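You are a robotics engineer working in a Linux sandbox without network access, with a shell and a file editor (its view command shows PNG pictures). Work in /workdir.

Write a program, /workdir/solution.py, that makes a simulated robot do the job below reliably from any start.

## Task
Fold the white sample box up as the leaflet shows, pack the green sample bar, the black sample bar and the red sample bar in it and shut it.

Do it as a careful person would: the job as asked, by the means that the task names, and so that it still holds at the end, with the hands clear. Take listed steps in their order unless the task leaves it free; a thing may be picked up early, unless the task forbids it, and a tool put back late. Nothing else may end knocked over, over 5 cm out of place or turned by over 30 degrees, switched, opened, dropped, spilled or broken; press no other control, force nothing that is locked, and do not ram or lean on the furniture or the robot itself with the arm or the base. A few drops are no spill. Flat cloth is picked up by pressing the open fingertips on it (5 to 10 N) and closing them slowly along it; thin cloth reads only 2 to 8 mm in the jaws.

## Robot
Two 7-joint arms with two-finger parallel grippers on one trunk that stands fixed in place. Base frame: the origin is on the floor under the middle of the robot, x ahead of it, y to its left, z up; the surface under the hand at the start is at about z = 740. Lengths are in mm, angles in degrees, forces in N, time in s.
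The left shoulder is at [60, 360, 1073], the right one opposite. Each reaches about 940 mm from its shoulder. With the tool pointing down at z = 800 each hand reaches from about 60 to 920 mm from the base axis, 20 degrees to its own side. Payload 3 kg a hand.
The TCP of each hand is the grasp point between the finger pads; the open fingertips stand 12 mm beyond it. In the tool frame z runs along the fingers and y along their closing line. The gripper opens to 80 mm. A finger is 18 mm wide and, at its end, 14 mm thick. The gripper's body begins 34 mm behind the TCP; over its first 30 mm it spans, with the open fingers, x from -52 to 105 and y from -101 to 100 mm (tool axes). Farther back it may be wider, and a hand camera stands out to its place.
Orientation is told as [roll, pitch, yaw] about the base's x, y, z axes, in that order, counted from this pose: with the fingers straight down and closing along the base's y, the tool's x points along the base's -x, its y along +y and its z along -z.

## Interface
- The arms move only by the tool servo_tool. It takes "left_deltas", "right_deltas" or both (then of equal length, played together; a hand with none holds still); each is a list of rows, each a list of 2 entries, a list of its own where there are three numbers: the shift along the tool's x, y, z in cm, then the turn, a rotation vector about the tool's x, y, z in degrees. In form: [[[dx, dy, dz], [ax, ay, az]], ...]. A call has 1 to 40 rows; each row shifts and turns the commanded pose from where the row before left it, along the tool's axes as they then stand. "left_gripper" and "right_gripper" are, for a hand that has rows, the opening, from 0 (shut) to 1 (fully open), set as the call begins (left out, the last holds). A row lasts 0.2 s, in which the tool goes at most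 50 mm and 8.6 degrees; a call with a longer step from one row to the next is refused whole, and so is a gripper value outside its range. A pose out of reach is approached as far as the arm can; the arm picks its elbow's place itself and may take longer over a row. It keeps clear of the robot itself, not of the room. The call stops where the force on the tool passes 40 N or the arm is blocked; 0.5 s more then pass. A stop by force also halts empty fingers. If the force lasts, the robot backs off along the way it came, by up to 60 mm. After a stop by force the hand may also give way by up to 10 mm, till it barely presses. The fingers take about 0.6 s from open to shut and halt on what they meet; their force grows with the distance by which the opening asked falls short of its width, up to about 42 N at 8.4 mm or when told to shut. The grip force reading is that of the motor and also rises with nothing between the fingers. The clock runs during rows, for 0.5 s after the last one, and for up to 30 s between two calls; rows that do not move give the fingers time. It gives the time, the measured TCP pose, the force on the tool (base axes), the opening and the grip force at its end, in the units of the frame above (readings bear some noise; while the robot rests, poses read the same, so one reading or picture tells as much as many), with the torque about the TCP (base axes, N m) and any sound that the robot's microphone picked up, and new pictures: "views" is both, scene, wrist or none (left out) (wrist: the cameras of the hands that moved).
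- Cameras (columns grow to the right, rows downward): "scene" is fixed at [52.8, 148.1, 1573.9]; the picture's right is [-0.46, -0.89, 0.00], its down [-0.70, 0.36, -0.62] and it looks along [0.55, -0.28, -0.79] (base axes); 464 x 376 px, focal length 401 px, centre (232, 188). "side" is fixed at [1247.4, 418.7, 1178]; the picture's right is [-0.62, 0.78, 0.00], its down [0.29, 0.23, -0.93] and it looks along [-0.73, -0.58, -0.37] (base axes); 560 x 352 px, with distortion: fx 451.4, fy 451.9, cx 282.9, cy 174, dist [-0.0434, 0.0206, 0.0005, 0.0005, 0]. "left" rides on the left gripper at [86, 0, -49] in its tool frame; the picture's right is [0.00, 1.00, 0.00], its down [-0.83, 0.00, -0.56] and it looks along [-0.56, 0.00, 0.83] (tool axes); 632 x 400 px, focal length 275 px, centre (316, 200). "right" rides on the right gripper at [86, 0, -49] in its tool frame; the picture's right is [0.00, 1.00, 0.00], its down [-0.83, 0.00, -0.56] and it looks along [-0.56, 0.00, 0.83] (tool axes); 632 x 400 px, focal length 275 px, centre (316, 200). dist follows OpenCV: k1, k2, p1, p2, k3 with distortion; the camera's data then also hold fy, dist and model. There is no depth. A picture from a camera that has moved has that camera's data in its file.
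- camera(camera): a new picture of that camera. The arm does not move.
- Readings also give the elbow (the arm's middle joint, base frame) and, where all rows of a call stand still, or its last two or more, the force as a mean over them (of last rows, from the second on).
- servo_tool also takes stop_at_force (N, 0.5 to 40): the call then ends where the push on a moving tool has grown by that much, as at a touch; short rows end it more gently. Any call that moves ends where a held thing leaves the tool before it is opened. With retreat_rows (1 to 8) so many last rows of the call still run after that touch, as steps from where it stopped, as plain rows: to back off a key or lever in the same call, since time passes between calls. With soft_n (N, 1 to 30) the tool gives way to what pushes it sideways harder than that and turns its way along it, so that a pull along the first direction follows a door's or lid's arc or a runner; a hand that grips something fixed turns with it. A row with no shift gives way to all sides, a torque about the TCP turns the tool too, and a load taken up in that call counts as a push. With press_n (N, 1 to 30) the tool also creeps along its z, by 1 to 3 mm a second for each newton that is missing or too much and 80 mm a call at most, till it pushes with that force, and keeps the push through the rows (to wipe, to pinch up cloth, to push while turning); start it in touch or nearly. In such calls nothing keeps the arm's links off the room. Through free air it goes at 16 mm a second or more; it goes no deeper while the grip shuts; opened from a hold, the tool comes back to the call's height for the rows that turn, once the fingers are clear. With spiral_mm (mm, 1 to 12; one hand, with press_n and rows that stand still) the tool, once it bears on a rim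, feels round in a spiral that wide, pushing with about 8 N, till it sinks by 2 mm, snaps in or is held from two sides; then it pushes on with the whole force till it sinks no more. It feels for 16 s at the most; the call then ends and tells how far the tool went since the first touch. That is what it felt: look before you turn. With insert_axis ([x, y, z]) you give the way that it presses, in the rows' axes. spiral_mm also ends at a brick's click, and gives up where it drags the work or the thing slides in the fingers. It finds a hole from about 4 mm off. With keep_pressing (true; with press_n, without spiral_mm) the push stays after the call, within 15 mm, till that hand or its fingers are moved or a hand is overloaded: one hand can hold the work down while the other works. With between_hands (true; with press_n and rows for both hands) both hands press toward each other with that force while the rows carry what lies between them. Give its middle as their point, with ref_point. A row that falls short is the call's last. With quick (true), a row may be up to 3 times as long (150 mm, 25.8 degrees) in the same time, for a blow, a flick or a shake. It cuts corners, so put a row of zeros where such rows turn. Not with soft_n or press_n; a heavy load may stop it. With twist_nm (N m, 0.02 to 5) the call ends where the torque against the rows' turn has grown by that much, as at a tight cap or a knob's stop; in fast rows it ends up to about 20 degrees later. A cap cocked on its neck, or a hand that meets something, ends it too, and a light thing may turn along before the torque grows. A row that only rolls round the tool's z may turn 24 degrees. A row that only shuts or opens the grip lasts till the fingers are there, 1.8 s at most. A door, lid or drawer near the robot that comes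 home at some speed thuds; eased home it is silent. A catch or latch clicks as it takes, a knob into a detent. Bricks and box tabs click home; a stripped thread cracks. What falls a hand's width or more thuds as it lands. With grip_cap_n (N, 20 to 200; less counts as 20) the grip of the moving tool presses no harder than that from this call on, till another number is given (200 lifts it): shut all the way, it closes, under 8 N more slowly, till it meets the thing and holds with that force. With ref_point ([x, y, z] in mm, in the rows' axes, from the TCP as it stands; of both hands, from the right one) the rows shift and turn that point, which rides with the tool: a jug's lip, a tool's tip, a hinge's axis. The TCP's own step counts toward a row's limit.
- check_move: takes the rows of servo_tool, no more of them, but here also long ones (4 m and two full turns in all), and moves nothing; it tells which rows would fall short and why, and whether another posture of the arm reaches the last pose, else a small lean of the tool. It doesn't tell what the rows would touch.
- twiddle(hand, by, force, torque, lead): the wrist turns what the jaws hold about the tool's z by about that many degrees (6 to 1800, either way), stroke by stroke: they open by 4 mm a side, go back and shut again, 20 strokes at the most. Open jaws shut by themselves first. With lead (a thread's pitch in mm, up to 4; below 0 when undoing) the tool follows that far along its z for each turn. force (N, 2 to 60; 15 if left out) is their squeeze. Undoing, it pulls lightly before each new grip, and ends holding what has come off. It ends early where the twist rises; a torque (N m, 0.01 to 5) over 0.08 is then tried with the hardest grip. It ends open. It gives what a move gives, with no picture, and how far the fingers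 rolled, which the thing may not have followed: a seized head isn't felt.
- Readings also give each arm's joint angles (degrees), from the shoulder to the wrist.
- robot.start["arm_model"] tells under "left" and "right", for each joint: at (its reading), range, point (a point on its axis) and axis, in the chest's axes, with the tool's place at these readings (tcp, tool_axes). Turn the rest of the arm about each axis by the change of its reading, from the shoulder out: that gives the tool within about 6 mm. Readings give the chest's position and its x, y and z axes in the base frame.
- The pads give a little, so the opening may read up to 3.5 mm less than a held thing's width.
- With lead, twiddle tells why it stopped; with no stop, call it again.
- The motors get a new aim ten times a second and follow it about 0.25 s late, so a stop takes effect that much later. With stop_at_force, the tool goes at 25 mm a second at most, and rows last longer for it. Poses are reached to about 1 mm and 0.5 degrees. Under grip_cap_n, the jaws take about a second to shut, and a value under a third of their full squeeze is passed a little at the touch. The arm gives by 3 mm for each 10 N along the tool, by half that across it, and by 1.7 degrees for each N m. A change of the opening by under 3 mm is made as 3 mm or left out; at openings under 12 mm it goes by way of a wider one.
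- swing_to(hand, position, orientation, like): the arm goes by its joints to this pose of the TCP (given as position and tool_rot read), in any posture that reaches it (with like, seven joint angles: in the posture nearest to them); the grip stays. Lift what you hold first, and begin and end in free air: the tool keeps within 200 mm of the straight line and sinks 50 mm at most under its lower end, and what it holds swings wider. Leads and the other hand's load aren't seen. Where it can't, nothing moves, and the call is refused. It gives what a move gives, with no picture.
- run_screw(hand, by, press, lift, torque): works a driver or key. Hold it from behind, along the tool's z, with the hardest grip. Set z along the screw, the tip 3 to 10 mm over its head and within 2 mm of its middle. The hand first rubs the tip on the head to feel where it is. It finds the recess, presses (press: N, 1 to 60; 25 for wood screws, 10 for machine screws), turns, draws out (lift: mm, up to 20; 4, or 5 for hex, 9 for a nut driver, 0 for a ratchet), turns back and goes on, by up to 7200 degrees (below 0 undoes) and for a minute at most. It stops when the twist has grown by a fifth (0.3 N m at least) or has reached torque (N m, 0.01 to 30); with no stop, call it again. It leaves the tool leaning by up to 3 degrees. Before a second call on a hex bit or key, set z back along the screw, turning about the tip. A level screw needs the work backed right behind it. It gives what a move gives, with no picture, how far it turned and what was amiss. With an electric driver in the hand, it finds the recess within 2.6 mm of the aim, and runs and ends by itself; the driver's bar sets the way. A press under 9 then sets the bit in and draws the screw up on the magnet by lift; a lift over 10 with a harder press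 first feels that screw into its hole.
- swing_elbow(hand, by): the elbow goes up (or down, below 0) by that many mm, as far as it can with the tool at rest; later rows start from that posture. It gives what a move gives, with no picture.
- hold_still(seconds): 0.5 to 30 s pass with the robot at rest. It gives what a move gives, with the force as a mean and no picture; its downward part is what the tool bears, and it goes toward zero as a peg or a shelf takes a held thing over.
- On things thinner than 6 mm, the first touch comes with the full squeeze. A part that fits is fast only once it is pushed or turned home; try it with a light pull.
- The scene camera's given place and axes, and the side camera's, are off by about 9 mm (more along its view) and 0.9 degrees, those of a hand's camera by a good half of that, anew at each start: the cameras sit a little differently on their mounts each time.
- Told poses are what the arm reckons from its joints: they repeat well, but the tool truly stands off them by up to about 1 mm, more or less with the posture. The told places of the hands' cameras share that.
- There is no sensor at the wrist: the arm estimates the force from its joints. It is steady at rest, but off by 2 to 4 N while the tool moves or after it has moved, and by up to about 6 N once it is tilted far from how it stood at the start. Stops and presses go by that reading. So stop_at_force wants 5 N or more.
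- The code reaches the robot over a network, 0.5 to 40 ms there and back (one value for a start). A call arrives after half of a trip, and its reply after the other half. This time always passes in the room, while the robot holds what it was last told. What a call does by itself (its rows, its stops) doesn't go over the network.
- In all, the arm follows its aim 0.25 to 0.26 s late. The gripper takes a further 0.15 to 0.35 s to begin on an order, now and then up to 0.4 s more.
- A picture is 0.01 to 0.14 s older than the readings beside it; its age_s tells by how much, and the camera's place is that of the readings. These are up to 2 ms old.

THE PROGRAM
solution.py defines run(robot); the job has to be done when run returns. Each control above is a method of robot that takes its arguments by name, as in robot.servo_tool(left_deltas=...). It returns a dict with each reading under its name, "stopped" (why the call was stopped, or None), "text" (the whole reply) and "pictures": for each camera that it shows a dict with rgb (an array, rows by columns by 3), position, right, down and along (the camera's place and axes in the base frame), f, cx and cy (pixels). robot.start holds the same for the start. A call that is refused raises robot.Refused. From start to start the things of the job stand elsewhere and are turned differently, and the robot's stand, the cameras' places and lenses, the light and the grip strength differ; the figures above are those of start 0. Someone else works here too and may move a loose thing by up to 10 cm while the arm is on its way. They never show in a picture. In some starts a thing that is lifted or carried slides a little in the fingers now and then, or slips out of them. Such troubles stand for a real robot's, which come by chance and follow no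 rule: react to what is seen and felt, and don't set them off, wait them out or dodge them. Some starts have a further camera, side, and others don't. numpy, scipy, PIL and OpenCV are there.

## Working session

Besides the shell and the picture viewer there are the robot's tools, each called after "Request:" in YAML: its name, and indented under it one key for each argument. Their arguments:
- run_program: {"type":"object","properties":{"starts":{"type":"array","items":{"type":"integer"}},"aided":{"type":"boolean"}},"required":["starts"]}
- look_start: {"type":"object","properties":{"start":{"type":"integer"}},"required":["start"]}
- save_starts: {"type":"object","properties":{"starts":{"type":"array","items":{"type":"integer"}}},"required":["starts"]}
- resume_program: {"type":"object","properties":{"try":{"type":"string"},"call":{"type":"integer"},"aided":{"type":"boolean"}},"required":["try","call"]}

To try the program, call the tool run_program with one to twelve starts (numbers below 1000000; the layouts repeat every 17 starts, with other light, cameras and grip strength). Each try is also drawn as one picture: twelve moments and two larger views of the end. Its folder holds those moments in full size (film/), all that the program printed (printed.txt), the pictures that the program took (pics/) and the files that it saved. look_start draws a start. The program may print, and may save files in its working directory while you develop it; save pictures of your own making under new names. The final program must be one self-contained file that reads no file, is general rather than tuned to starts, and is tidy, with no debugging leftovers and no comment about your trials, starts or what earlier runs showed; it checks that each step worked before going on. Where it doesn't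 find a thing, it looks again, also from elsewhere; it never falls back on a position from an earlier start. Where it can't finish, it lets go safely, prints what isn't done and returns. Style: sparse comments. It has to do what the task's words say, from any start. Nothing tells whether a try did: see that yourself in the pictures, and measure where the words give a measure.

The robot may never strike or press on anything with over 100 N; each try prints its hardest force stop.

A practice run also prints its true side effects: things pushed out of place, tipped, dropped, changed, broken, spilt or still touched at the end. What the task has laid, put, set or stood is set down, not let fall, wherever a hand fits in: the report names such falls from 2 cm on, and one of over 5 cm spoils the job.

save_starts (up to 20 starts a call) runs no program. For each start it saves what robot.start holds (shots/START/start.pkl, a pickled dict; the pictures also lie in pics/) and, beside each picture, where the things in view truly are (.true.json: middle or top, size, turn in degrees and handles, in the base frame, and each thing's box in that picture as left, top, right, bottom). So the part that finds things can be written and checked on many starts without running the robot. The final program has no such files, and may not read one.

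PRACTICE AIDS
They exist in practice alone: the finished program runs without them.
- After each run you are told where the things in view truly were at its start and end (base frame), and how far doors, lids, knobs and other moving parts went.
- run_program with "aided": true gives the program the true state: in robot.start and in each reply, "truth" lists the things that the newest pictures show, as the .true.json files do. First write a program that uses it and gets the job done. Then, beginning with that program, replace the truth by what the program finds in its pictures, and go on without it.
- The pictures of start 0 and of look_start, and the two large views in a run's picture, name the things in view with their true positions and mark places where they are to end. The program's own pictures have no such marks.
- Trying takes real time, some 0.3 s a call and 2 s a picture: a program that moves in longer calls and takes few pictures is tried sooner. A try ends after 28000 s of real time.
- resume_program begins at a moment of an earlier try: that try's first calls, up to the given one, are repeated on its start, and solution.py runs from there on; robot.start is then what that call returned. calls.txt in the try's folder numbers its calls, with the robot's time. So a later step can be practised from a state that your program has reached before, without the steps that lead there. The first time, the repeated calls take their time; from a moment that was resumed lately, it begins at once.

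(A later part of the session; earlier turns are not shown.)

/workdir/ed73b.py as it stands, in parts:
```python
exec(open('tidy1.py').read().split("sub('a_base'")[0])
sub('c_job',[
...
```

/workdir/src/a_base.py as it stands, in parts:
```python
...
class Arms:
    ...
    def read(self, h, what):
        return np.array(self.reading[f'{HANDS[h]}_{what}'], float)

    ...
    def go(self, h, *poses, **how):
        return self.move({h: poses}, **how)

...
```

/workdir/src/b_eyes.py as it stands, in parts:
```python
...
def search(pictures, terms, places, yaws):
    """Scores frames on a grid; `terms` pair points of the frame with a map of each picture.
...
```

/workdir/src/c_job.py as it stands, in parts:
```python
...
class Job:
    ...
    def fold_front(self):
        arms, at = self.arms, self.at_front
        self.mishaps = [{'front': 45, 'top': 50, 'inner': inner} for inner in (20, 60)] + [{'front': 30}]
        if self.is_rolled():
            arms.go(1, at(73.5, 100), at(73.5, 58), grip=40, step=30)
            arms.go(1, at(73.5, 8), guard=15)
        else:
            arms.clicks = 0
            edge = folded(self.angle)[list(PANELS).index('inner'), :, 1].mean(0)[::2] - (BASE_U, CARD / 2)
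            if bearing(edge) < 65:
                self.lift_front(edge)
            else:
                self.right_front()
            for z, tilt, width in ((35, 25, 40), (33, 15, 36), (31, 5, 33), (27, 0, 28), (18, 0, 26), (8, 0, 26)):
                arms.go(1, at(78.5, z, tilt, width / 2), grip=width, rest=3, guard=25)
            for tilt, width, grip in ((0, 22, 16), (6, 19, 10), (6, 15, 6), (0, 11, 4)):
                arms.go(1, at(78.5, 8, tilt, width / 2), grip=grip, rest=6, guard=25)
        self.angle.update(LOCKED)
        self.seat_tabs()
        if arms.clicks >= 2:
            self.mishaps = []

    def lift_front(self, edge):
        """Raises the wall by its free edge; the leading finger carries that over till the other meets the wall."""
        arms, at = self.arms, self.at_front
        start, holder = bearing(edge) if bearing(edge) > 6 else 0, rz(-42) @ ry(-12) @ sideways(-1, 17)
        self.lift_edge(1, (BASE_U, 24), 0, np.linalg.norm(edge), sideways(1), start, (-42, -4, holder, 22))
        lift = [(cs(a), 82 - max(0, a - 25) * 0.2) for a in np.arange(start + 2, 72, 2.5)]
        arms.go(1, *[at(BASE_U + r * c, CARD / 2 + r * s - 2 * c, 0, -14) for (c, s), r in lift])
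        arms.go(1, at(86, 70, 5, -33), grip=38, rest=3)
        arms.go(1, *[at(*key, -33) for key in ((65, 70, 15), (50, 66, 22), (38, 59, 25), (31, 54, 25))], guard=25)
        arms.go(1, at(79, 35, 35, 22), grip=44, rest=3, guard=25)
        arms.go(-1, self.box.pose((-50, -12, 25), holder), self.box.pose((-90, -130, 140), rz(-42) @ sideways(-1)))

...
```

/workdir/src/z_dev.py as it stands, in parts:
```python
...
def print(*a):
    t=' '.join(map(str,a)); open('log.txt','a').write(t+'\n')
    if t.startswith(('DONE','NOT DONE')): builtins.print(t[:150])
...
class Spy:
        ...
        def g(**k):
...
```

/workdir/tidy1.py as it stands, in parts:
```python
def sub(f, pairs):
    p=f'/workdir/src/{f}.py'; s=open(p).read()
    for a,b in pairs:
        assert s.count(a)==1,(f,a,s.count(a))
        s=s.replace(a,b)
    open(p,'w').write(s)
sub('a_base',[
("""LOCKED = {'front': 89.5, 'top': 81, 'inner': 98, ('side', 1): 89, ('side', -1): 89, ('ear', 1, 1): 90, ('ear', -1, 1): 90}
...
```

```bash
cd /workdir && cat lg.sh && cat fw.py && cat src/z_dev.py && ls runs | tail -30
```

```text
#!/bin/bash
# lg.sh RUN [from to] : summary, or call lines
for d in /workdir/runs/$1*; do echo "== $(basename $d)"
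if [ -z "$2" ]; then grep -v '^     >' $d/log.txt | cut -c1-170; else awk -v a=$2 -v b=$3 '$1==">" && $2>=a && $2<=b' $d/log.txt | cut -c7-170; fi; done
import pickle,glob,re,sys,numpy as np
for d in sorted(glob.glob('runs/0[5-9]*_start*')):
    try: L=pickle.load(open(d+'/looks.pkl','rb'))
    except Exception: continue
    pre=[l for l in L if 'ear' in l['doing'] and 'turning' in l['doing']]
    fr=[l for l in L if 'front wall' in l['doing']]
    if not pre or not fr: continue
    T=pre[-1]['truth']
    g=lambda n:T.get('white sample box '+n,{}).get('now',np.nan)
    A=pre[-1]['state']['angle']
    fz=[]
    for line in open(d+'/log.txt'):
        t=line.split()
        if t and t[0]=='>' and t[2]=='fold_front' and int(t[1])<fr[0]['call']:
            m=re.search(r'L\[([^\]]*)\] F\[([^\]]*)\]',line); fz.append(float(m[2].split()[2]))
    print(d[5:],'s %.0f %.0f (seen %.0f %.0f) fe %.0f %.0f'%(g('right side'),g('left side'),A['side',1],A['side',-1],g('right front ear'),g('left front ear')),'tries',len(fr),'box',np.round(pre[-1]['state']['box'][1:4]),'Fz',[int(x) for x in fz[:6]])

# ---- dev shim
import pickle, time, copy, builtins
def print(*a):
    t=' '.join(map(str,a)); open('log.txt','a').write(t+'\n')
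    if t.startswith(('DONE','NOT DONE')): builtins.print(t[:150])
NAMES={'front':'front wall','top':'wall top','inner':'inner wall','back':'back wall','lid':'lid','flap':'lid flap'}
SHORT={'front':'fw','top':'wt','inner':'iw','back':'bw','lid':'lid','flap':'lf'}
for s_,n_,c_ in ((1,'right','+'),(-1,'left','-')):
    NAMES.update({('side',s_):n_+' side',('wing',s_):n_+' lid wing',('ear',s_,1):n_+' front ear',('ear',s_,-1):n_+' back ear'})
    SHORT.update({('side',s_):'s'+c_,('wing',s_):'w'+c_,('ear',s_,1):'fe'+c_,('ear',s_,-1):'be'+c_})
np.set_printoptions(precision=0,suppress=True,linewidth=200)
def truebox(T,old=None):
    b=T.get('white sample box')
    if b is None: return old
    c=np.array(b['centre'][:2]); d=[]
    for a,z in (('right side','left side'),('right front ear','left front ear'),('right back ear','left back ear')):
        a,z=(T.get('white sample box '+k) for k in (a,z))
        if a and z and abs(a['now']-z['now'])<20: d.append(np.array(a['pivot'][:2])-z['pivot'][:2])
    y0=wrap(b['yaw']-90,180); yaw=bearing(np.sum(d,0))-90 if d else y0
    return Frame(*c,np.clip(yaw,y0-.5,y0+.5))
TRIES=0
CAMS=['scene','right']
class Spy:
    def __init__(s,robot,n=0):
        s.r=robot; s.start=robot.start; s.Refused=robot.Refused; s.n=n; s.T={}; s.all={}; s.shots=[]; s.t=0; s.verbose=False
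    def __getattr__(s,name):
        f=getattr(s.r,name)
        def g(**k):
            s.n+=1; r=f(**k); s.t=r.get('time',s.t)
            if name=='camera':
                new={t['name']:t for t in r.get('truth',[])}; s.T.update(new); s.all.update(new); s.shots.append((s.n,k['camera']))
            else:
                s.T={}
                if r.get('stopped') and not (s.job.doing.startswith('packing') and 'as was asked' in r['stopped']): print('   !',s.n,r['stopped'][:70])
                if 'out of reach' in r.get('text',''): print('   ?',s.n,[l[:300] for l in r['text'].splitlines() if 'out of reach' in l])
                if 'passed its limit' in (r.get('stopped') or ''):
                    for h in HANDS: print('     ',HANDS[h],np.array(r[HANDS[h]+'_position']),np.array(r[HANDS[h]+'_joint angles']),np.array(r[HANDS[h]+'_ft_force']),np.array(r[HANDS[h]+'_moment'])*10)
                    for c in ('scene','side'):
                        if c in s.start['pictures'] or s.verbose:
                            try: s.n+=1; s.r.camera(camera=c)
                            except s.Refused: s.n-=1
                if s.job.box is not None:
                    b=s.job.box; import traceback
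                    w=[x for x in traceback.extract_stack()[:-1] if x.name not in('go','move','servo','grip','wait','<lambda>','lean','g')][-1]
                    o=''
                    for h in HANDS:
                        if 1:
                            R=Rotation.from_euler('xyz',r[HANDS[h]+'_tool_rot'],degrees=True).as_matrix()@DOWN
                            o+=f" {HANDS[h][0].upper()}{b.local(r[HANDS[h]+'_position']+R@TIP)} F{np.array(r[HANDS[h]+'_ft_force'])@b.axes} g{r[HANDS[h]+'_grip_width']:.0f}"
                    if s.verbose>1:
                        T={}
                        for c in ['scene','side','right'][:s.verbose-1 if w.name not in('hold_down','view','straighten') else 0]:
                            if c in s.start['pictures'] or c in CAMS: q=s.r.camera(camera=c); s.n+=1; T.update({t['name']:t for t in q.get('truth',[])})
                        o+=' '+' '.join(f"{SHORT[p]}={T['white sample box '+NAMES[p]]['now']:.0f}" for p in WATCH if 'white sample box '+NAMES[p] in T)
                        if 'white sample box' in T: o+=f" box{b.local(T['white sample box']['centre'])[:2]}"
                    print('     >',s.n,w.name,' '.join(o.split()),*[l for l in r['text'].splitlines() if 'heard' in l])
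                    open('joints.txt','a').write(repr((s.n,w.name,[list(map(float,r[HANDS[h]+'_joint angles'])) for h in HANDS]))+'\n')
            return r
        return g
def run(robot):
    state=None
    if RESUME: state=[l for l in pickle.load(open(f'/workdir/runs/{RESUME[0]}/looks.pkl','rb')) if l['call']<=RESUME[1]][-1]
    spy=Spy(robot,RESUME[1] if RESUME else 0); job=spy.job=Job(spy); job.doing='survey'; job.attempt=0; E=job.eyes; looks=[]; last={}
    true_angle=dict.fromkeys(HINGES,0.0)
    KEEP=('box','angle','seen','bars','left_edge','near_edge','locked','leaflets')
    def truth_box(pictures,box,angle,*a):
        angle=angle[0] if isinstance(angle,list) else angle
        return truebox(spy.T,box),{p:float(spy.T.get('white sample box '+NAMES[p],{'now':angle[p]})['now']) for p in HINGES}
    def truth_bar(pictures,name,*a,**k):
        t=spy.T.get(name+' sample bar')
        if t is None: print('   no truth for',name); t=spy.all.get(name+' sample bar')
        return t and Bar(*t['centre'][:2],a[1].yaw+wrap(t['yaw']+90-a[1].yaw,180),t['foot_top_z'][0]-TABLE)
    if 'box' in TRUTH: E.read_box=truth_box
    if 'bar' in TRUTH: E.find_bar=truth_bar
    elif 'truth' in robot.start:
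        fb=E.find_bar
        def find_bar(pictures,name,*a,**k):
            b=fb(pictures,name,*a,**k); t=spy.T.get(name+' sample bar')
            if t:
                e=None if b is None else np.r_[b.xy-t['centre'][:2],b.z+TABLE-t['foot_top_z'][0],wrap(b.yaw-t['yaw']-90,180)]
                if (e is not None and np.abs(e).max()>5) or (e is None and (len(pictures)==1 or t['centre'][0]<job.box.xy[0]+170)): print('   bar error',spy.n,name,e,t['centre'],t['tilt'])
            return b
        E.find_bar=find_bar
    look=job.look
    def look2(**k):
        before=dict(box=(*job.box.xy,job.box.yaw),angle=dict(job.angle)); t0=time.process_time(); look(**k); cpu=time.process_time()-t0
        tb,ta=truth_box(None,job.box,job.angle) if spy.T else (job.box,job.angle)
        ch=' '.join(f'{SHORT[p]}={ta[p]:.0f}' for p in HINGES if abs(ta[p]-last.get(p,0))>=3)
        for p in HINGES:
            if abs(ta[p]-last.get(p,0))>=3: last[p]=ta[p]
        err=' '.join(f'{SHORT[p]}{job.angle[p]-ta[p]:+.0f}' for p in HINGES if abs(job.angle[p]-ta[p])>(8 if p not in ('top','inner') else 25))
        e=np.r_[job.box.xy-tb.xy,job.box.yaw-tb.yaw]
        if np.abs(e*[1,1,2]).max()>2.4: err+=f' box{e}'
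        print(spy.n,f'{spy.t:.0f}s',job.doing.split(' ',1)[-1][-14:],job.attempt,f'({tb.xy[0]:.0f},{tb.xy[1]:.0f},{tb.yaw:.0f})',ch,'ERR '+err if err else '',f'cpu{cpu:.0f}' if cpu>20 else '')
        looks.append(dict(call=spy.n,shots=spy.shots[-len(job.pictures):],before=before,truth=dict(spy.T),doing=job.doing,cams={h:dict(copy.deepcopy(vars(c))) for h,c in E.cameras.items()},clicks=job.arms.clicks,
            state={k:dump(getattr(job,k,None)) for k in KEEP}))
        pickle.dump(looks,open('looks.pkl','wb'))
    def dump(x):
        if isinstance(x,Bar): return ('B',*x.values)
        if isinstance(x,Frame): return ('F',*x.xy,x.yaw,x.z)
        if isinstance(x,dict): return {k:dump(v) for k,v in x.items()}
        return [dump(v) for v in x] if isinstance(x,list) else x
    def undump(x):
        if isinstance(x,tuple): return (Frame if x[0]=='F' else Bar)(*x[1:])
        if isinstance(x,dict): return {k:undump(v) for k,v in x.items()}
        return [undump(v) for v in x] if isinstance(x,list) else x
    job.look=look2
    pic=E.picture; shots=[]
    def picture(h):
        p=pic(h); shots.append((spy.n,h,job.doing,{k:v for k,v in spy.T.items() if 'bar' in k or 'leaflet' in k or k=='white sample box'})); pickle.dump(shots,open('shots.pkl','wb')); return p
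    E.picture=picture
    fl=E.find_leaflets
    def find_leaflets(P):
        L=fl(P); l=spy.all.get('sample box leaflet'); l=l and Frame(*l['centre'][:2],l['yaw']+180); (len(L)<2 or l is None or np.linalg.norm(L[0].world((211,0,0))[:2]-l.world((211,96.5,0))[:2])>8) and print('   leaflets',[x.world((211,0,0))[:2] for x in L],l and (l.world((211,96.5,0))[:2],round(wrap(l.yaw)))); return L
    E.find_leaflets=find_leaflets
    step=job.step
    def step2(name,*a,**k):
        if any(x in name for x in STOP): raise Stuck('dev stop')
        if TRIES: k['tries']=TRIES
        spy.verbose=max([v for x,v in VERBOSE.items() if x in name],default=0); step(name,*a,**k)
    job.step=step2
    try: RESUME and max(VERBOSE.values(),default=0)>2 and (robot.camera(camera='side'),CAMS.append('side'),setattr(spy,'n',spy.n+1))
    except robot.Refused: pass
    if state:
        for k,v in state['state'].items(): setattr(job,k,undump(v))
        for h in HANDS: vars(E.cameras[h]).update(state['cams'][h])
        job.arms.clicks=state['clicks']; job.survey=lambda:None
        if 'front' in state['doing'] and not job.locked: job.mishaps=[{'front': 45, 'top': 50, 'inner': i} for i in (20, 60)]
    try: experiment(job,spy) if 'experiment' in globals() else job.work(); print('DONE',round(spy.t))
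    except (Stuck,Blocked,robot.Refused) as why: job.let_go(); print('NOT DONE',job.doing,why)
    except Exception as why:
        import traceback; print(traceback.format_exc()[-900:]); print('NOT DONE crash',repr(why))
071_start54
071_start55
071_start56
071_start61
072_start28
073_start28
074_start32
075_start45
075_start47
075_start52
075_start53
075_start57
075_start58
075_start59
075_start60
075_start63
075_start67
076_start58
077_start58
078_start58
079_start58
080_start37
080_start45
080_start50
080_start53
080_start58
080_start60
081_start50
082_start50
083_start53
```

```bash
cd /workdir && for r in 080_start50 080_start53 080_start45; do echo == $r; awk '$1==">" && ($3=="lift_edge"||$3=="lift_front"||$3=="hold_down") && $2>=128 && $2<=150' runs/$r/log.txt | cut -c7-170; done
```

```text
== 080_start50
 132 hold_down L[188. 24. 95.] F[ 0. 0. -1.] g0 R[-42. -29. 104.] F[-2. 1. 0.] g0
 133 hold_down L[188. 25. 95.] F[ 0. 0. -1.] g0 R[-42. -5. 12.] F[-1. 1. 1.] g0
 134 hold_down L[188. 25. 95.] F[ 0. 0. -1.] g0 R[-42. -5. 7.] F[-1. 2. 7.] g0
 135 hold_down L[188. 25. 95.] F[ 0. 0. -1.] g0 R[-42. -5. 6.] F[-2. -1. 13.] g0
 136 hold_down L[188. 25. 95.] F[ 0. 0. -0.] g0 R[-42. -5. 6.] F[-2. -3. 20.] g0
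 137 hold_down L[188. 25. 95.] F[ 0. 0. -1.] g0 R[-42. -5. 6.] F[-3. -3. 23.] g0
 138 lift_edge L[190. 25. 45.] F[ 0. -0. 1.] g0 R[-42. -5. 6.] F[-3. -3. 23.] g0
 139 lift_edge L[189. 25. 5.] F[0. 0. 0.] g0 R[-42. -5. 6.] F[-3. -3. 23.] g0
 140 lift_edge L[189. 25. 0.] F[-0. -0. 0.] g0 R[-42. -5. 6.] F[-2. -3. 22.] g0
 141 lift_edge L[186. 25. 1.] F[2. 1. 2.] g0 R[-41. -5. 6.] F[-2. -2. 22.] g0
 142 lift_edge L[182. 24. 1.] F[3. 1. 2.] g0 R[-41. -5. 6.] F[-2. -2. 22.] g0
 143 lift_edge L[181. 25. 0.] F[4. 1. 3.] g0 R[-41. -5. 6.] F[-2. -2. 22.] g0
 144 lift_edge L[180. 25. 1.] F[8. 1. 1.] g0 R[-41. -4. 6.] F[-2. -2. 22.] g0
 145 lift_edge L[179. 26. 1.] F[13. 1. 1.] g0 R[-42. -4. 6.] F[-4. -2. 22.] g0
 146 lift_edge L[178. 26. 1.] F[14. 2. 1.] g0 R[-43. -4. 6.] F[-6. -2. 23.] g0
 147 lift_front L[117. 25. 70.] F[ 1. -0. -1.] g0 R[-43. -4. 6.] F[-5. -1. 22.] g0
 148 lift_front L[120. 25. 68.] F[0. 1. 0.] g38 R[-43. -4. 6.] F[-5. -1. 22.] g0
 149 lift_front L[62. 26. 40.] F[ 1. -0. 2.] g38 R[-43. -3. 6.] F[-5. -1. 22.] g0
 150 lift_front L[62. 25. 48.] F[-1. 1. -1.] g44 R[-43. -3. 6.] F[-4. -1. 22.] g0
== 080_start53
 129 hold_down L[189. 25. 95.] F[-1. 1. 2.] g0 R[-41. -28. 105.] F[-0. -2. -0.] g0
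 130 hold_down L[189. 24. 96.] F[-1. -0. 2.] g0 R[-41. -3. 13.] F[-0. -1. 0.] g0
 131 hold_down L[189. 24. 96.] F[-1. -0. 2.] g0 R[-41. -3. 8.] F[-1. -0. 3.] g0
 132 hold_down L[189. 24. 96.] F[-1. 0. 2.] g0 R[-41. -3. 7.] F[-1. -1. 7.] g0
 133 hold_down L[189. 24. 96.] F[-1. 0. 2.] g0 R[-41. -3. 6.] F[-1. -1. 15.] g0
 134 hold_down L[189. 24. 96.] F[-1. -0. 2.] g0 R[-41. -3. 6.] F[-2. -2. 21.] g0
 135 lift_edge L[189. 24. 46.] F[ 0. -0. 0.] g0 R[-41. -3. 6.] F[-2. -2. 21.] g0
 136 lift_edge L[189. 24. 6.] F[-2. -0. 2.] g0 R[-41. -3. 6.] F[-2. -1. 21.] g0
 137 lift_edge L[189. 24. 0.] F[-0. 1. 2.] g0 R[-41. -3. 6.] F[-2. -1. 21.] g0
 138 lift_edge L[186. 24. 0.] F[-1. 0. 2.] g0 R[-41. -3. 6.] F[-2. -1. 21.] g0
 139 lift_edge L[183. 24. -1.] F[-1. -0. 2.] g0 R[-41. -3. 6.] F[-2. -1. 21.] g0
 140 lift_edge L[181. 24. -0.] F[0. 0. 3.] g0 R[-41. -3. 6.] F[-2. -1. 21.] g0
 141 lift_edge L[180. 24. -0.] F[5. 0. 1.] g0 R[-42. -3. 6.] F[-3. -1. 21.] g0
 142 lift_edge L[179. 25. 0.] F[10. -1. 1.] g0 R[-42. -3. 6.] F[-4. -1. 22.] g0
 143 lift_edge L[179. 26. -0.] F[12. -0. 1.] g0 R[-42. -2. 6.] F[-5. -1. 22.] g0
 144 lift_front L[117. 25. 71.] F[-2. 1. 2.] g0 R[-42. -2. 6.] F[-5. -1. 21.] g0
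 145 lift_front L[120. 24. 68.] F[-2. -0. 0.] g38 R[-42. -2. 6.] F[-5. -1. 21.] g0
 146 lift_front L[63. 24. 40.] F[-1. -0. 4.] g38 R[-42. -2. 6.] F[-4. -1. 21.] g0
 147 lift_front L[63. 24. 49.] F[1. 2. 0.] g44 R[-42. -2. 6.] F[-4. -1. 21.] g0
 148 lift_front L[63. 24. 49.] F[-0. 1. 0.] g44 R[ -89. -129. 140.] F[ 2. -1. -1.] g0
== 080_start45
 135 hold_down L[188. 24. 94.] F[0. 0. 1.] g0 R[-43. -29. 105.] F[-2. -1. 3.] g0
 136 hold_down L[188. 24. 94.] F[0. 0. 1.] g0 R[-43. -3. 12.] F[-2. 1. 4.] g0
 137 hold_down L[187. 24. 94.] F[0. 0. 1.] g0 R[-43. -3. 8.] F[-2. 0. 7.] g0
 138 hold_down L[187. 24. 94.] F[0. 0. 1.] g0 R[-43. -3. 7.] F[-2. -1. 10.] g0
 139 hold_down L[187. 24. 94.] F[0. 0. 1.] g0 R[-43. -3. 6.] F[-3. -1. 17.] g0
 140 hold_down L[187. 24. 94.] F[0. 0. 1.] g0 R[-43. -3. 6.] F[-3. -2. 22.] g0
 141 hold_down L[187. 24. 94.] F[0. 0. 1.] g0 R[-43. -3. 6.] F[-4. -3. 26.] g0
 142 lift_edge L[187. 23. 43.] F[-0. -0. 0.] g0 R[-43. -3. 6.] F[-4. -2. 26.] g0
 143 lift_edge L[187. 23. 3.] F[ 0. -0. 0.] g0 R[-42. -2. 6.] F[-4. -2. 26.] g0
 144 lift_edge L[187. 23. -0.] F[-0. 0. 3.] g0 R[-42. -2. 6.] F[-3. -2. 26.] g0
 145 lift_edge L[184. 23. -0.] F[1. 1. 3.] g0 R[-42. -2. 6.] F[-3. -2. 26.] g0
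 146 lift_edge L[182. 23. -0.] F[2. 1. 3.] g0 R[-42. -2. 6.] F[-3. -2. 26.] g0
 147 lift_edge L[181. 23. -0.] F[6. 1. 2.] g0 R[-42. -2. 6.] F[-3. -2. 26.] g0
 148 lift_edge L[179. 24. -0.] F[13. 1. 2.] g0 R[-43. -2. 6.] F[-4. -1. 26.] g0
 149 lift_front L[117. 25. 69.] F[3. 3. 2.] g0 R[-44. -2. 6.] F[-6. -2. 26.] g0
 150 lift_front L[118. 24. 67.] F[2. 2. 2.] g38 R[-43. -2. 6.] F[-6. -2. 26.] g0
```

```bash
cd /workdir && python - <<'E'
import glob,re
for d in sorted(glob.glob('runs/07[1-5]_start*')+glob.glob('runs/080_start*')):
    L=[l for l in open(d+'/log.txt') if l.split()[:1]==['>']]
    idx=[i for i,l in enumerate(L) if l.split()[2]=='lift_front']
    if not idx: continue
    i=idx[0]
    def f(l):
        m=re.search(r'L\[([^\]]*)\] F\[([^\]]*)\].*R\[([^\]]*)\] F\[([^\]]*)\]',l)
        return [[round(float(x)) for x in m[k].split()] for k in (1,2,3,4)]
    a=f(L[i-1]); b=f(L[i]); c=f(L[i+1]); e=f(L[i+2])
    print(d[5:], 'push',a[0][0],a[0][2],a[1],'hold',a[3],'| lift',b[1],'carry',e[1])
E
```

```text
071_start28 push 179 0 [15, 2, 2] hold [-5, -4, 22] | lift [5, 5, -1] carry [-1, 2, 10]
071_start31 push 179 1 [14, 0, 2] hold [-3, -3, 21] | lift [4, 3, 0] carry [0, 3, 10]
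071_start32 push 178 0 [13, 0, 1] hold [-5, -1, 22] | lift [4, 3, 2] carry [-1, 5, 10]
071_start41 push 179 1 [14, 0, 0] hold [-4, -2, 20] | lift [3, 2, 0] carry [0, 1, 8]
071_start50 push 178 1 [14, 0, 2] hold [-5, -4, 23] | lift [4, 4, 0] carry [0, 2, 10]
071_start51 push 177 1 [16, 2, 2] hold [-5, -2, 24] | lift [3, 3, 0] carry [-1, 2, 10]
071_start54 push 179 0 [14, 0, 2] hold [-2, -2, 22] | lift [5, 1, 1] carry [0, 0, 9]
071_start55 push 178 1 [13, -1, 1] hold [-4, 0, 23] | lift [3, 1, 1] carry [-1, 0, 7]
071_start56 push 178 -1 [11, 1, 4] hold [-3, -3, 18] | lift [2, 4, 2] carry [0, 3, 10]
071_start61 push 178 1 [11, -1, 3] hold [-2, -3, 22] | lift [5, 0, 3] carry [-2, 0, 12]
075_start45 push 179 0 [13, 1, 2] hold [-6, -3, 25] | lift [3, 4, 2] carry [-2, 1, 9]
075_start47 push 177 1 [16, -1, 4] hold [-4, -4, 25] | lift [4, 2, -1] carry [0, 1, 10]
075_start52 push 179 1 [13, 1, 2] hold [-4, -3, 19] | lift [4, 0, 1] carry [-2, 3, 9]
075_start53 push 177 0 [12, 1, 3] hold [-4, -3, 23] | lift [1, 3, 2] carry [-1, 3, 12]
075_start57 push 179 0 [15, 0, 2] hold [-4, -5, 23] | lift [4, 3, 0] carry [0, 3, 11]
075_start58 push 179 1 [13, -1, 1] hold [-3, -5, 20] | lift [2, 2, 0] carry [-1, 0, 10]
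075_start59 push 179 1 [12, 1, 2] hold [-4, -2, 20] | lift [4, 2, 1] carry [0, 2, 9]
075_start60 push 179 1 [14, 0, 1] hold [-2, -2, 24] | lift [5, 2, 1] carry [2, 1, 10]
075_start63 push 179 1 [13, 1, 3] hold [-4, -1, 22] | lift [3, 2, 2] carry [-2, 1, 8]
075_start67 push 179 0 [15, 4, 3] hold [-1, -4, 22] | lift [4, 3, 1] carry [-1, 2, 8]
080_start37 push 179 0 [14, -1, 2] hold [-4, -3, 22] | lift [4, 1, 1] carry [2, 0, 9]
080_start45 push 179 0 [13, 1, 2] hold [-4, -1, 26] | lift [3, 3, 2] carry [0, 1, 9]
080_start50 push 178 1 [14, 2, 1] hold [-6, -2, 23] | lift [1, 0, -1] carry [1, 0, 2]
080_start53 push 179 0 [12, 0, 1] hold [-5, -1, 22] | lift [-2, 1, 2] carry [-1, 0, 4]
080_start58 push 178 1 [14, 0, 1] hold [-5, -4, 21] | lift [3, 1, 2] carry [1, -2, 9]
080_start60 push 179 1 [15, 0, 2] hold [-4, -4, 24] | lift [5, 1, 0] carry [-1, 5, 10]
```

```bash
cd /workdir && cat dry2.py | head -80; cat mk.py; python fw.py | grep "^07[15]\|^08"
```

```text
"kinematic dry run of src: python dry2.py starts margin"
import sys,json,numpy as np,geo,arm,traceback
from tools import load,truth
from scipy.spatial.transform import Rotation as Rot
G={}; exec(''.join(open(f'src/{f}.py').read() for f in ('a_base','b_eyes','c_job')),G); globals().update({k:v for k,v in G.items() if k[0]!='_'})
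MARGIN=int(sys.argv[2]) if len(sys.argv)>2 else 8
geo.pts.__defaults__=(14,)
KEY={'front':'fw','top':'wt','inner':'iw','back':'bw','lid':'lid','flap':'lf'}
for s_,n in ((1,'r'),(-1,'l')): KEY.update({('side',s_):n+'s',('wing',s_):n+'lw',('ear',s_,1):n+'fe',('ear',s_,-1):n+'be'})
class Fake:
    class Refused(Exception): pass
    def __init__(s,n):
        s.start=load(n); s.r=dict(s.start); s.T=truth(n); s.t=0; s.calls=0; s.g={1:80,-1:80}; s.worst={}
        s.p={h:(np.array(s.r[HANDS[h]+'_position']),Rot.from_euler('xyz',s.r[HANDS[h]+'_tool_rot'],degrees=True).as_matrix()@DOWN) for h in HANDS}
        l=s.T['sample box leaflet']; s.leaf=Frame(*l['centre'][:2],l['yaw']+180)
    def reply(s):
        s.calls+=1
        for h,(p,R) in s.p.items():
            s.r[HANDS[h]+'_position']=p; s.r[HANDS[h]+'_tool_rot']=Rot.from_matrix(R@DOWN).as_euler('xyz',degrees=True)
            f=s.where()[0]
            s.r[HANDS[h]+'_grip_width']=(s.g[h]>5)*s.g[h] or (40 if f=='carry_bar' else 9 if f in('pinch_front','seat_tabs') else 0)
        s.r['text']=''; return dict(s.r)
    def where(s):
        st=[f for f in traceback.extract_stack() if f.filename=='<string>' and f.name not in('go','move','servo','grip','step','work','<lambda>','run','lean')]
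        return (st[-1].name,st[-1].lineno-NB) if st else ('',0)
    def hold_still(s,seconds): s.t+=seconds; return s.reply()
    def servo_tool(s,**k):
        hs=[h for h in HANDS if HANDS[h]+'_deltas' in k]; n=len(k[HANDS[hs[0]]+'_deltas']); assert 1<=n<=40; s.t+=.5
        for h in hs:
            if HANDS[h]+'_gripper' in k: s.g[h]=80*k[HANDS[h]+'_gripper']; assert 0<=s.g[h]<=80
        for i in range(n):
            d=0
            for h in hs:
                a,b=map(np.array,k[HANDS[h]+'_deltas'][i]); p,R=s.p[h]; assert np.linalg.norm(a)<=5 and np.linalg.norm(b)<=8.6,(a,b,s.where())
                s.p[h]=p+R@a*10,R@about(b); d=max(d,np.linalg.norm(a)*10)
            s.t+=max(.2,d/25 if 'stop_at_force' in k else 0)
            if i%3==1 or i==n-1: s.check(hs,i%6==1 or i==n-1)
        return s.reply()
    def note(s,kind,val,what,lim):
        if val<lim:
            key=(s.job.doing[-12:],kind); what=(what,*s.where())
            if key not in s.worst or val<s.worst[key][0]: s.worst[key]=(round(val),what)
    def check(s,hs,full):
        d=geo.handhand(s.p[1],s.g[1],s.p[-1],s.g[-1]); s.note('hh',*d,MARGIN)
        for h in hs:
            p,R=s.p[h]
            for k,P in geo.cloud(s.g[h]).items():
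                Q=s.leaf.local(P@R.T+p); a=np.array([0,-169,265.])/314; w=Q-[0,96,0]; t=np.clip(w@a,0,314)
                d=np.linalg.norm(w-t[:,None]*a-np.c_[np.clip(w[:,0],-210,210),0*t,0*t],axis=1).min(); s.note('leaf',d,k,25)
            b=s.job.box
            if b is not None and p[2]<1000:
                c,e=geo.handcard(b.local(p),b.axes.T@R,s.g[h],{KEY[k]:v for k,v in s.job.angle.items()},-2000); s.note('card',*c,min(MARGIN,4)); s.job.doing.startswith('raising') or s.note('table',*e,MARGIN)
        if full:
            Q={}
            for h in HANDS:
                if h in hs or h not in s.Q: s.Q[h]=arm.nominal(HANDS[h],*s.p[h])
                Q[h],e=s.Q[h]; s.note('reach',-e,(h,Q[h].round().tolist()),-.5); s.note('j6',Q[h][5],h,-12); s.note('j4',Q[h][3],h,50); s.note('j4max',174-Q[h][3],h,5)
            for a in arm.armarm(Q[1],Q[-1]): s.note('arm',a[0],a[1:],185 if 'fore' in a else 135)
    Q={}
NB=len((open('src/a_base.py').read()+open('src/b_eyes.py').read()).splitlines())
def lean(s,dirs,force,first,limit,enough=None):
    if limit==22: s.clicks=2
    s.move({h:[shifted(s.aim[h],d*(5 if d[2] else min(first,5)))] for h,d in dirs.items()},rest=8); return first+7 if first>2 else 4
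Arms.lean=lean; Arms.straighten=lambda s,h,p:None
mv=Arms.move
def move(s,*a,**k): mv(s,*a,**k); return bool(k.get('feel'))
Arms.move=move
for n in map(int,sys.argv[1].split(',')):
    r=Fake(n); job=r.job=Job(r); T=r.T; b=T['white sample box']; box0=Frame(*b['centre'][:2],b['yaw']-90)
    bars={k:Bar(*T[k+' sample bar']['centre'][:2],T[k+' sample bar']['yaw']+90) for k in SLOTS}
    class Pic:
        wood=np.ones((4,4)); shows=lambda s,b:True; cover=lambda s,x:np.zeros((4,4),bool); project=lambda s,p:p[:,:2]; pick=lambda s,i,p:np.zeros(len(p))
    E=job.eyes; E.picture=lambda *a:Pic(); E.find_box=lambda *a:box0; E.calibrate=lambda *a:box0; E.table_edges=lambda p:map(int,json.load(open('edges.json'))[str(n)])
    E.read_box=lambda p,box,angle,*a:(box,dict(angle[0])); E.find_bar=lambda p,name,*a:bars[name]
    E.find_leaflets=lambda p:[Frame(*r.leaf.world((0,96.5,0))[:2],r.leaf.yaw)]
    def wrap_(name,after):
        f=getattr(job,name)
        def g(*a): out=f(*a); after(out,*a); return out
        setattr(job,name,g)
    at=lambda v:Bar(*job.box.world((-3,v,0))[:2],0,3)
"python mk.py [truth=box,bar] [resume=RUN:CALL] [stop=a,b] [verbose=a:1,b:2] [watch=bw,lid] | final"
import sys
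o=dict(a.split('=') for a in sys.argv[1:] if '=' in a); L=lambda k:[x for x in o.get(k,'').split(',') if x]
src=''.join(open(f'/workdir/src/{f}.py').read() for f in ('a_base','b_eyes','c_job'))
if 'final' not in sys.argv:
    r=o.get('resume'); r=r and (r.split(':')[0],int(r.split(':')[1]))
    src+=open('/workdir/src/z_dev.py').read()+f"\nTRUTH={L('truth')}; RESUME={r}; STOP={L('stop')}; VERBOSE={ {x.split(':')[0]:int(x.split(':')[1]) for x in L('verbose')} }\nWATCH=[p for p in HINGES if SHORT[p] in {L('watch')}]\n"
src+=f"TRIES={o['tries']}\n" if 'tries' in o else ''
src+=open(o['exp']).read() if 'exp' in o else ''
compile(src,'solution.py','exec'); open('/workdir/solution.py','w').write(src)
071_start28 s 72 75 (seen 72 75) fe 75 82 tries 1 box [502.  65.   2.] Fz [4, 6, 12, 7, 4, 3]
071_start31 s 75 76 (seen 75 75) fe 81 82 tries 1 box [503. -41.  -0.] Fz [6, 6, 10, 5, 6, 5]
071_start32 s 76 76 (seen 77 75) fe 80 80 tries 1 box [502.   1.   0.] Fz [6, 8, 12, 7, 8, 8]
071_start41 s 74 75 (seen 73 75) fe 80 81 tries 1 box [507.  55.   0.] Fz [7, 6, 7, 6, 3, 1]
071_start50 s 73 75 (seen 74 74) fe 81 80 tries 1 box [506.  54.  -1.] Fz [6, 6, 17, 16, 4, 4]
071_start51 s 76 75 (seen 76 75) fe 83 82 tries 1 box [505.   1.  -1.] Fz [7, 8, 15, 5, 8, 8]
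071_start54 s 76 76 (seen 75 75) fe 84 82 tries 1 box [ 504. -101.   -2.] Fz [6, 7, 12, 5, 2, 6]
071_start55 s 75 76 (seen 74 75) fe 80 81 tries 2 box [ 508. -100.    3.] Fz [4, 8, 9, 8, 6, 5]
071_start56 s 76 76 (seen 76 75) fe 82 82 tries 1 box [506.   6.   2.] Fz [7, 8, 11, 6, 8, 8]
071_start61 s 76 75 (seen 76 75) fe 81 80 tries 1 box [507.   4.   2.] Fz [6, 7, 12, 5, 6, 4]
075_start45 s 75 76 (seen 75 75) fe 82 83 tries 1 box [503.  62.   1.] Fz [5, 6, 16, 18, 7, 6]
075_start47 s 76 75 (seen 77 74) fe 81 80 tries 1 box [507.  56.  -0.] Fz [5, 5, 14, 10, 2, 0]
075_start52 s 74 76 (seen 75 75) fe 81 80 tries 1 box [506. -43.   1.] Fz [6, 6, 12, 8, 1, 4]
075_start53 s 72 76 (seen 72 75) fe 80 79 tries 4 box [505. -42.   1.] Fz [9, 8, 17, 30, 7]
075_start57 s 76 74 (seen 76 74) fe 81 81 tries 1 box [506.  55.   3.] Fz [7, 6, 14, 8, 6, 7]
075_start58 s 76 72 (seen 75 71) fe 80 81 tries 1 box [507.  58.   0.] Fz [8, 9, 19, 30, 2, 4]
075_start59 s 75 74 (seen 74 74) fe 81 80 tries 1 box [507.  54.   1.] Fz [6, 6, 12, 6, 7, 8]
075_start60 s 75 74 (seen 75 74) fe 80 80 tries 1 box [505.   5.   1.] Fz [4, 8, 16, 3, 4, 5]
075_start63 s 75 75 (seen 74 74) fe 82 81 tries 1 box [504. -44.   1.] Fz [7, 6, 13, 5, 3, 2]
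075_start67 s 75 75 (seen 74 74) fe 81 82 tries 1 box [504.  55.  -1.] Fz [6, 5, 10, 5, 7, 5]
080_start37 s 76 77 (seen 77 76) fe 81 82 tries 1 box [505. -99.  -2.] Fz [6, 6, 9, 7, 7, 6]
080_start45 s 76 76 (seen 76 76) fe 82 82 tries 1 box [505.  62.   1.] Fz [5, 5, 8, 9, 7, 7]
080_start50 s 77 77 (seen 77 76) fe 82 81 tries 6 box [506.  55.  -0.] Fz [0, 0, 1, 0, 1, 0]
080_start53 s 76 78 (seen 76 78) fe 81 80 tries 4 box [507. -49.  -0.] Fz [2, 1, 3, 1, 1, 2]
080_start58 s 77 75 (seen 77 74) fe 81 82 tries 1 box [505.  56.   0.] Fz [6, 6, 11, 7, 3, 8]
080_start60 s 77 76 (seen 77 76) fe 81 81 tries 1 box [503.   2.   2.] Fz [5, 4, 12, 14, 5, 5]
```

```bash
cd /workdir && python - <<'E'
exec(open('tidy1.py').read().split("sub('a_base'")[0])
sub('c_job',[("""((65, 70, 15), (50, 66, 22), (38, 59, 25), (31, 54, 25))], guard=25)
        arms.go(1, at(79, 35, 35, 22), grip=44, rest=3, guard=25)
""","""((72, 69, 22), (60, 67, 35), (50, 68, 40), (38, 71, 40))], guard=25)
""")])
E
sed -n 80,120p dry2.py; time python dry2.py 11,4,3 8 2>&1 | grep -i "front wall\|^[0-9]" | cut -c1-200
```

```text
    at=lambda v:Bar(*job.box.world((-3,v,0))[:2],0,3)
    wrap_('carry_bar',lambda o,h,k:bars.update({k:at(SLOTS[k])})); wrap_('spread',lambda o,*a:bars.update(green=at(60),black=at(-60)))
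    wrap_('free_spot',lambda o,k,bar,p:(bars.update({k:Bar(*o,bar.yaw)}),print('  slide',k,bar.xy.round(),o.round())))
    if len(sys.argv)>3: ff=job.fold_front; job.fold_front=lambda:(job.angle.update(zip(('front','top','inner'),map(int,sys.argv[3].split(',')))),ff())
    import os
    def again(name,first):
        f=getattr(job,name)
        def g(*a):
            job.angle.update(first(*a)); f(*a)
        setattr(job,name,g)
    R=float(os.environ.get('R',0))
    if R:
        again('fold_side',lambda s:{('side',s):60*R}); again('fold_ear',lambda s,f:{('ear',s,f):60*R}); again('fold_flap',lambda:{'flap':84*R})
        again('fold_wing',lambda s:{('wing',s):37*R}); again('raise_back',lambda:{'back':28*R}); again('lower_lid',lambda:{'back':28+49*R,'lid':59*R*R})
    job.doing="survey"; job.work()
    print('start',n,'time',round(r.t),'calls',r.calls)
    for k,v in r.worst.items():
        if k[1] in ('leaf','reach','arm','hh','j4','j4max') or 'front' in k[0] or 'ear' in k[0] or 'back' in k[0]: print('  ',k,v)
   ('e front wall', 'card') (1, ('body-wt', 'seat_tabs', 462))
   ('e front wall', 'j6') (-16, (-1, 'lift_front', 426))
   ('e front wall', 'card') (1, ('body-wt', 'seat_tabs', 462))
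   ('e front wall', 'j6') (-17, (-1, 'lift_front', 426))
   ('e front wall', 'card') (1, ('body-wt', 'seat_tabs', 462))
real	1m40.286s
user	1m39.187s
sys	0m0.168s
```

```bash
cd /workdir && python mk.py resume=080_start50:171 stop=creasing verbose=front:4 watch=fw,wt,iw,fe+,fe-,s+,s- tries=1
```

```text
(no output)
```

Request:
resume_program:
  try: "080_start50"
  call: 171
  aided: true

```text
start 50: the program ran to its end; ended at 501 s after 102 calls; force stops 1, the hardest at 52 N; side effects: none; picture: runs/084_start50/film.png
truly, at the start (base frame, mm): white sample box middle [564.0, -153.0, 741.0], turned 74.0 degrees; green sample bar middle [813.0, 100.0, 749.0], turned -174.0 degrees; white sample box inside top [562.0, -153.0, 743.0], turned 74.0 degrees; black sample bar middle [791.0, -93.0, 749.0], turned -171.0 degrees; red sample bar middle [770.0, -251.0, 749.0], turned -24.0 degrees; sample box leaflet middle [617.0, -417.0, 873.0], turned 179.0 degrees; white sample box right back ear middle [502.0, -13.0, 741.0], turned to 0.0 degrees (shut 90.0, open 0.0); white sample box right lid wing middle [406.0, 4.0, 741.0], turned to 0.0 degrees (shut 90.0, open 0.0); white sample box right side middle [596.0, -40.0, 741.0], turned to 0.0 degrees (shut 90.0, open 0.0); white sample box left side middle [532.0, -267.0, 741.0], turned to 0.0 degrees (shut 90.0, open 0.0); white sample box left back ear middle [438.0, -240.0, 741.0], turned to 0.0 degrees (shut 90.0, open 0.0); white sample box back wall middle [469.0, -127.0, 741.0], turned to -0.0 degrees (shut 90.0, open 0.0); white sample box lid middle [380.0, -101.0, 741.0], turned to 0.0 degrees (shut 90.0, open 0.0); white sample box left front ear middle [628.0, -294.0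, 741.0], turned to -0.0 degrees (shut 90.0, open 0.0); white sample box left lid wing middle [348.0, -205.0, 741.0], turned to 0.0 degrees (shut 90.0, open 0.0); white sample box lid flap middle [294.0, -77.0, 741.0], turned to 0.0 degrees (shut 90.0, open 0.0)
truly, at the end (base frame, mm): white sample box middle [435.0, 48.0, 742.0], turned 93.0 degrees; green sample bar middle [813.0, 100.0, 749.0], turned -174.0 degrees; white sample box inside top [434.0, 48.0, 743.0], turned 93.0 degrees; black sample bar middle [791.0, -93.0, 749.0], turned -171.0 degrees; red sample bar middle [770.0, -251.0, 749.0], turned -24.0 degrees; white sample box inner wall middle [533.0, 54.0, 803.0], turned to 1.5 degrees (shut 90.0, open 0.0); white sample box left front ear middle [517.0, -21.0, 767.0], turned to 81.3 degrees (shut 90.0, open 0.0); white sample box right front ear middle [508.0, 126.0, 767.0], turned to 82.4 degrees (shut 90.0, open 0.0); white sample box wall top middle [538.0, 54.0, 779.0], turned to 47.7 degrees (shut 90.0, open 0.0); white sample box left side middle [441.0, -52.0, 763.0], turned to 79.8 degrees (shut 90.0, open 0.0); white sample box right side middle [429.0, 148.0, 763.0], turned to 80.6 degrees (shut 90.0, open 0.0); white sample box front wall middle [525.0, 54.0, 759.0], turned to 52.0 degrees (shut 90.0, open 0.0); white sample box left back ear middle [362.0, -33.0, 767.0], turned to 78.9 degrees (shut 90.0, open 0.0); white sample box right back ear middle [354.0, 120.0, 767.0], turned to 80.4 degrees (shut 90.0, open 0.0)
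truly, parts that move: white sample box right back ear turns from 90 (shut) to 0 (open) degrees: 0 at the start, 0 to 80.6 on the way, 80.4 at the end; white sample box right lid wing turns from 90 (shut) to 0 (open) degrees: 0 at the start, 0 to 0.1 on the way, 0.1 at the end; white sample box right side turns from 90 (shut) to 0 (open) degrees: 0 at the start, 0 to 91.9 on the way, 80.6 at the end; white sample box left side turns from 90 (shut) to 0 (open) degrees: 0 at the start, 0 to 91.8 on the way, 79.8 at the end; white sample box left back ear turns from 90 (shut) to 0 (open) degrees: 0 at the start, 0 to 79.2 on the way, 78.9 at the end; white sample box back wall turns from 90 (shut) to 0 (open) degrees: -0 at the start, -0 to -0 on the way, -0 at the end; white sample box lid turns from 90 (shut) to 0 (open) degrees: 0 at the start, 0 to 0 on the way, -0 at the end; white sample box left front ear turns from 90 (shut) to 0 (open) degrees: -0 at the start, -0 to 123.7 on the way, 81.3 at the end
NOT DONE rolling over the front wall it did not work after several tries
```

```bash
cd /workdir && ./lg.sh 084 0 999 | grep -v "hold_down\|view\|straighten" | sed 's/ R\[[^g]*g[0-9]*//'; ./lg.sh 084
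```

```text
== 084_start50
 185 lift_edge L[188. 24. 46.] F[-0. 1. -1.] g0 fw=1 wt=10 iw=-1 s+=77 fe+=82 s-=77 fe-=81 box[ 0. -0.]
 189 lift_edge L[188. 24. 6.] F[-0. 1. 1.] g0 fw=1 wt=10 iw=-1 s+=77 fe+=82 s-=77 fe-=81 box[ 0. -0.]
 193 lift_edge L[187. 24. 0.] F[0. 1. 1.] g0 fw=1 wt=10 iw=-1 s+=77 fe+=82 s-=77 fe-=81 box[ 0. -0.]
 197 lift_edge L[184. 23. 1.] F[ 0. -1. -0.] g0 fw=1 wt=10 iw=-1 s+=77 fe+=82 s-=77 fe-=81 box[ 0. -0.]
 201 lift_edge L[181. 24. 0.] F[2. 1. 2.] g0 fw=1 wt=10 iw=-1 s+=77 fe+=82 s-=77 fe-=81 box[ 0. -0.]
 205 lift_edge L[180. 24. 0.] F[4. 1. 1.] g0 fw=1 wt=10 iw=-1 s+=77 fe+=82 s-=77 fe-=81 box[0. 1.]
 209 lift_edge L[178. 24. 1.] F[11. 1. 1.] g0 fw=0 wt=10 iw=-1 s+=77 fe+=82 s-=77 fe-=81 box[0. 1.]
 213 lift_edge L[178. 24. 1.] F[12. 1. 1.] g0 fw=-0 wt=11 iw=-0 s+=77 fe+=82 s-=77 fe-=81 box[-1. 1.]
 217 lift_front L[117. 24. 72.] F[4. 3. 3.] g0 fw=50 wt=33 iw=11 s+=77 fe+=82 s-=77 fe-=81 box[-1. 1.]
 221 lift_front L[119. 24. 71.] F[3. 2. 5.] g38 fw=62 wt=36 iw=12 s+=77 fe+=82 s-=77 fe-=81 box[-1. 1.]
 225 lift_front L[65. 24. 52.] F[6. 2. 1.] g38 fw=97 wt=36 iw=9 s+=76 fe+=126 s-=75 fe-=124 box[-1. 1.]
 229 lift_front L[64. 23. 52.] F[2. 1. 5.] g38 fw=95 wt=36 iw=9 s+=76 fe+=111 s-=74 fe-=109 box[-4. -1.]
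 233 fold_front L[62. 23. 48.] F[3. 1. 8.] g38 fw=95 wt=53 iw=12 s+=76 fe+=116 s-=76 fe-=115 box[-5. -1.]
 237 fold_front L[62. 23. 46.] F[-2. 2. 16.] g36 fw=93 wt=68 iw=13 s+=82 fe+=117 s-=82 fe-=117 box[-5. -1.]
 241 fold_front L[62. 23. 41.] F[-4. 2. 18.] g34 fw=91 wt=86 iw=13 s+=92 fe+=113 s-=92 fe-=112 box[-5. -1.]
 245 fold_front L[64. 22. 42.] F[-10. 3. 30.] g29 fw=91 wt=86 iw=14 s+=92 fe+=112 s-=92 fe-=112 box[-1. -2.]
 251 fold_front L[66. 22. 45.] F[-1. 2. 7.] g26 fw=89 wt=88 iw=8 s+=90 fe+=104 s-=90 fe-=104 box[ 0. -2.]
 255 let_go L[66. 22. 47.] F[1. 1. 2.] g80 fw=91 wt=81 iw=7 s+=88 fe+=99 s-=88 fe-=99 box[-21. -3.]
 259 let_go L[66. 22. 92.] F[-0. -1. -1.] g80 fw=52 wt=48 iw=2 s+=81 fe+=82 s-=80 fe-=81 box[-68. -6.]
 263 let_go L[ 66. 22. 101.] F[-1. 0. -0.] g80 fw=52 wt=48 iw=2 s+=81 fe+=82 s-=80 fe-=81 box[-68. -6.]
 273 let_go L[126. 133. 380.] F[-1. 0. -1.] g80 fw=52 wt=48 iw=2 s+=81 fe+=82 s-=80 fe-=81 box[-1. -1.]
== 084_start50
175 402s survey 0 (503,53,0) iw=10 lf=3 s+=77 fe+=82 be+=81 s-=77 fe-=81 be-=79  
   ! 246 stopped in row 2 (left hand): the force on the tool passed its limit a
      left [569.  76. 797.] [ 32.  32.  -2. 119.   4.  30. -64.] [-1.  2.  7.] [-1. -2.  1.]
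      right [412. -77. 892.] [ 20.   2.  18. 146.  -2.  32.  -8.] [-3.  0.  1.] [ 1. -1.  1.]
rolling over the front wall: stopped in row 2 (left hand): the force on the tool passed its limit at 52 N (the readings are from after the stop); the commanded pose is no
269 469s the front wall 1 (435,48,3) fw=52 wt=48 iw=2 s+=81  cpu35
NOT DONE rolling over the front wall it did not work after several tries
```

```bash
cd /workdir && python - <<'E'
exec(open('tidy1.py').read().split("sub('a_base'")[0])
sub('c_job',[("""((72, 69, 22), (60, 67, 35), (50, 68, 40), (38, 71, 40))], guard=25)
""","""((68, 71, 18), (54, 69, 27), (48, 66, 30))], guard=25)
"""),
("""            for z, tilt, width in ((35, 25, 40), (33, 15, 36), (31, 5, 33), (27, 0, 28), (18, 0, 26), (8, 0, 26)):
                arms.go(1, at(78.5, z, tilt, width / 2), grip=width, rest=3, guard=25)
""","""            for u, z, tilt, width in ((55, 53, 28, 38), (52, 44, 20, 33), (52, 35, 10, 29), (53, 27, 0, 26),
                                      (53, 18, 0, 26), (53, 8, 0, 26)):
                arms.go(1, at(u, z, tilt, -width / 2), grip=width, rest=3, guard=25)
""")])
E
python mk.py resume=080_start50:171 stop=creasing verbose=front:4 watch=fw,wt,iw,fe+,fe-,s+,s- tries=1
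cat > fr.sh <<'E'
#!/bin/bash
cd /workdir; ./lg.sh $1 0 999 | grep -v "hold_down\|view\|straighten\|lift_edge" | sed 's/ R\[[^g]*g[0-9]*//; s/\. / /g; s/\.\]/]/g' | awk -v n=${2:-13} '/^==/{k=0} k++<n'; ./lg.sh $1 | grep -v "^==\|survey\|   left \|   right \|stopped in row" | cut -c1-130
E
chmod +x fr.sh
```

```text
(no output)
```

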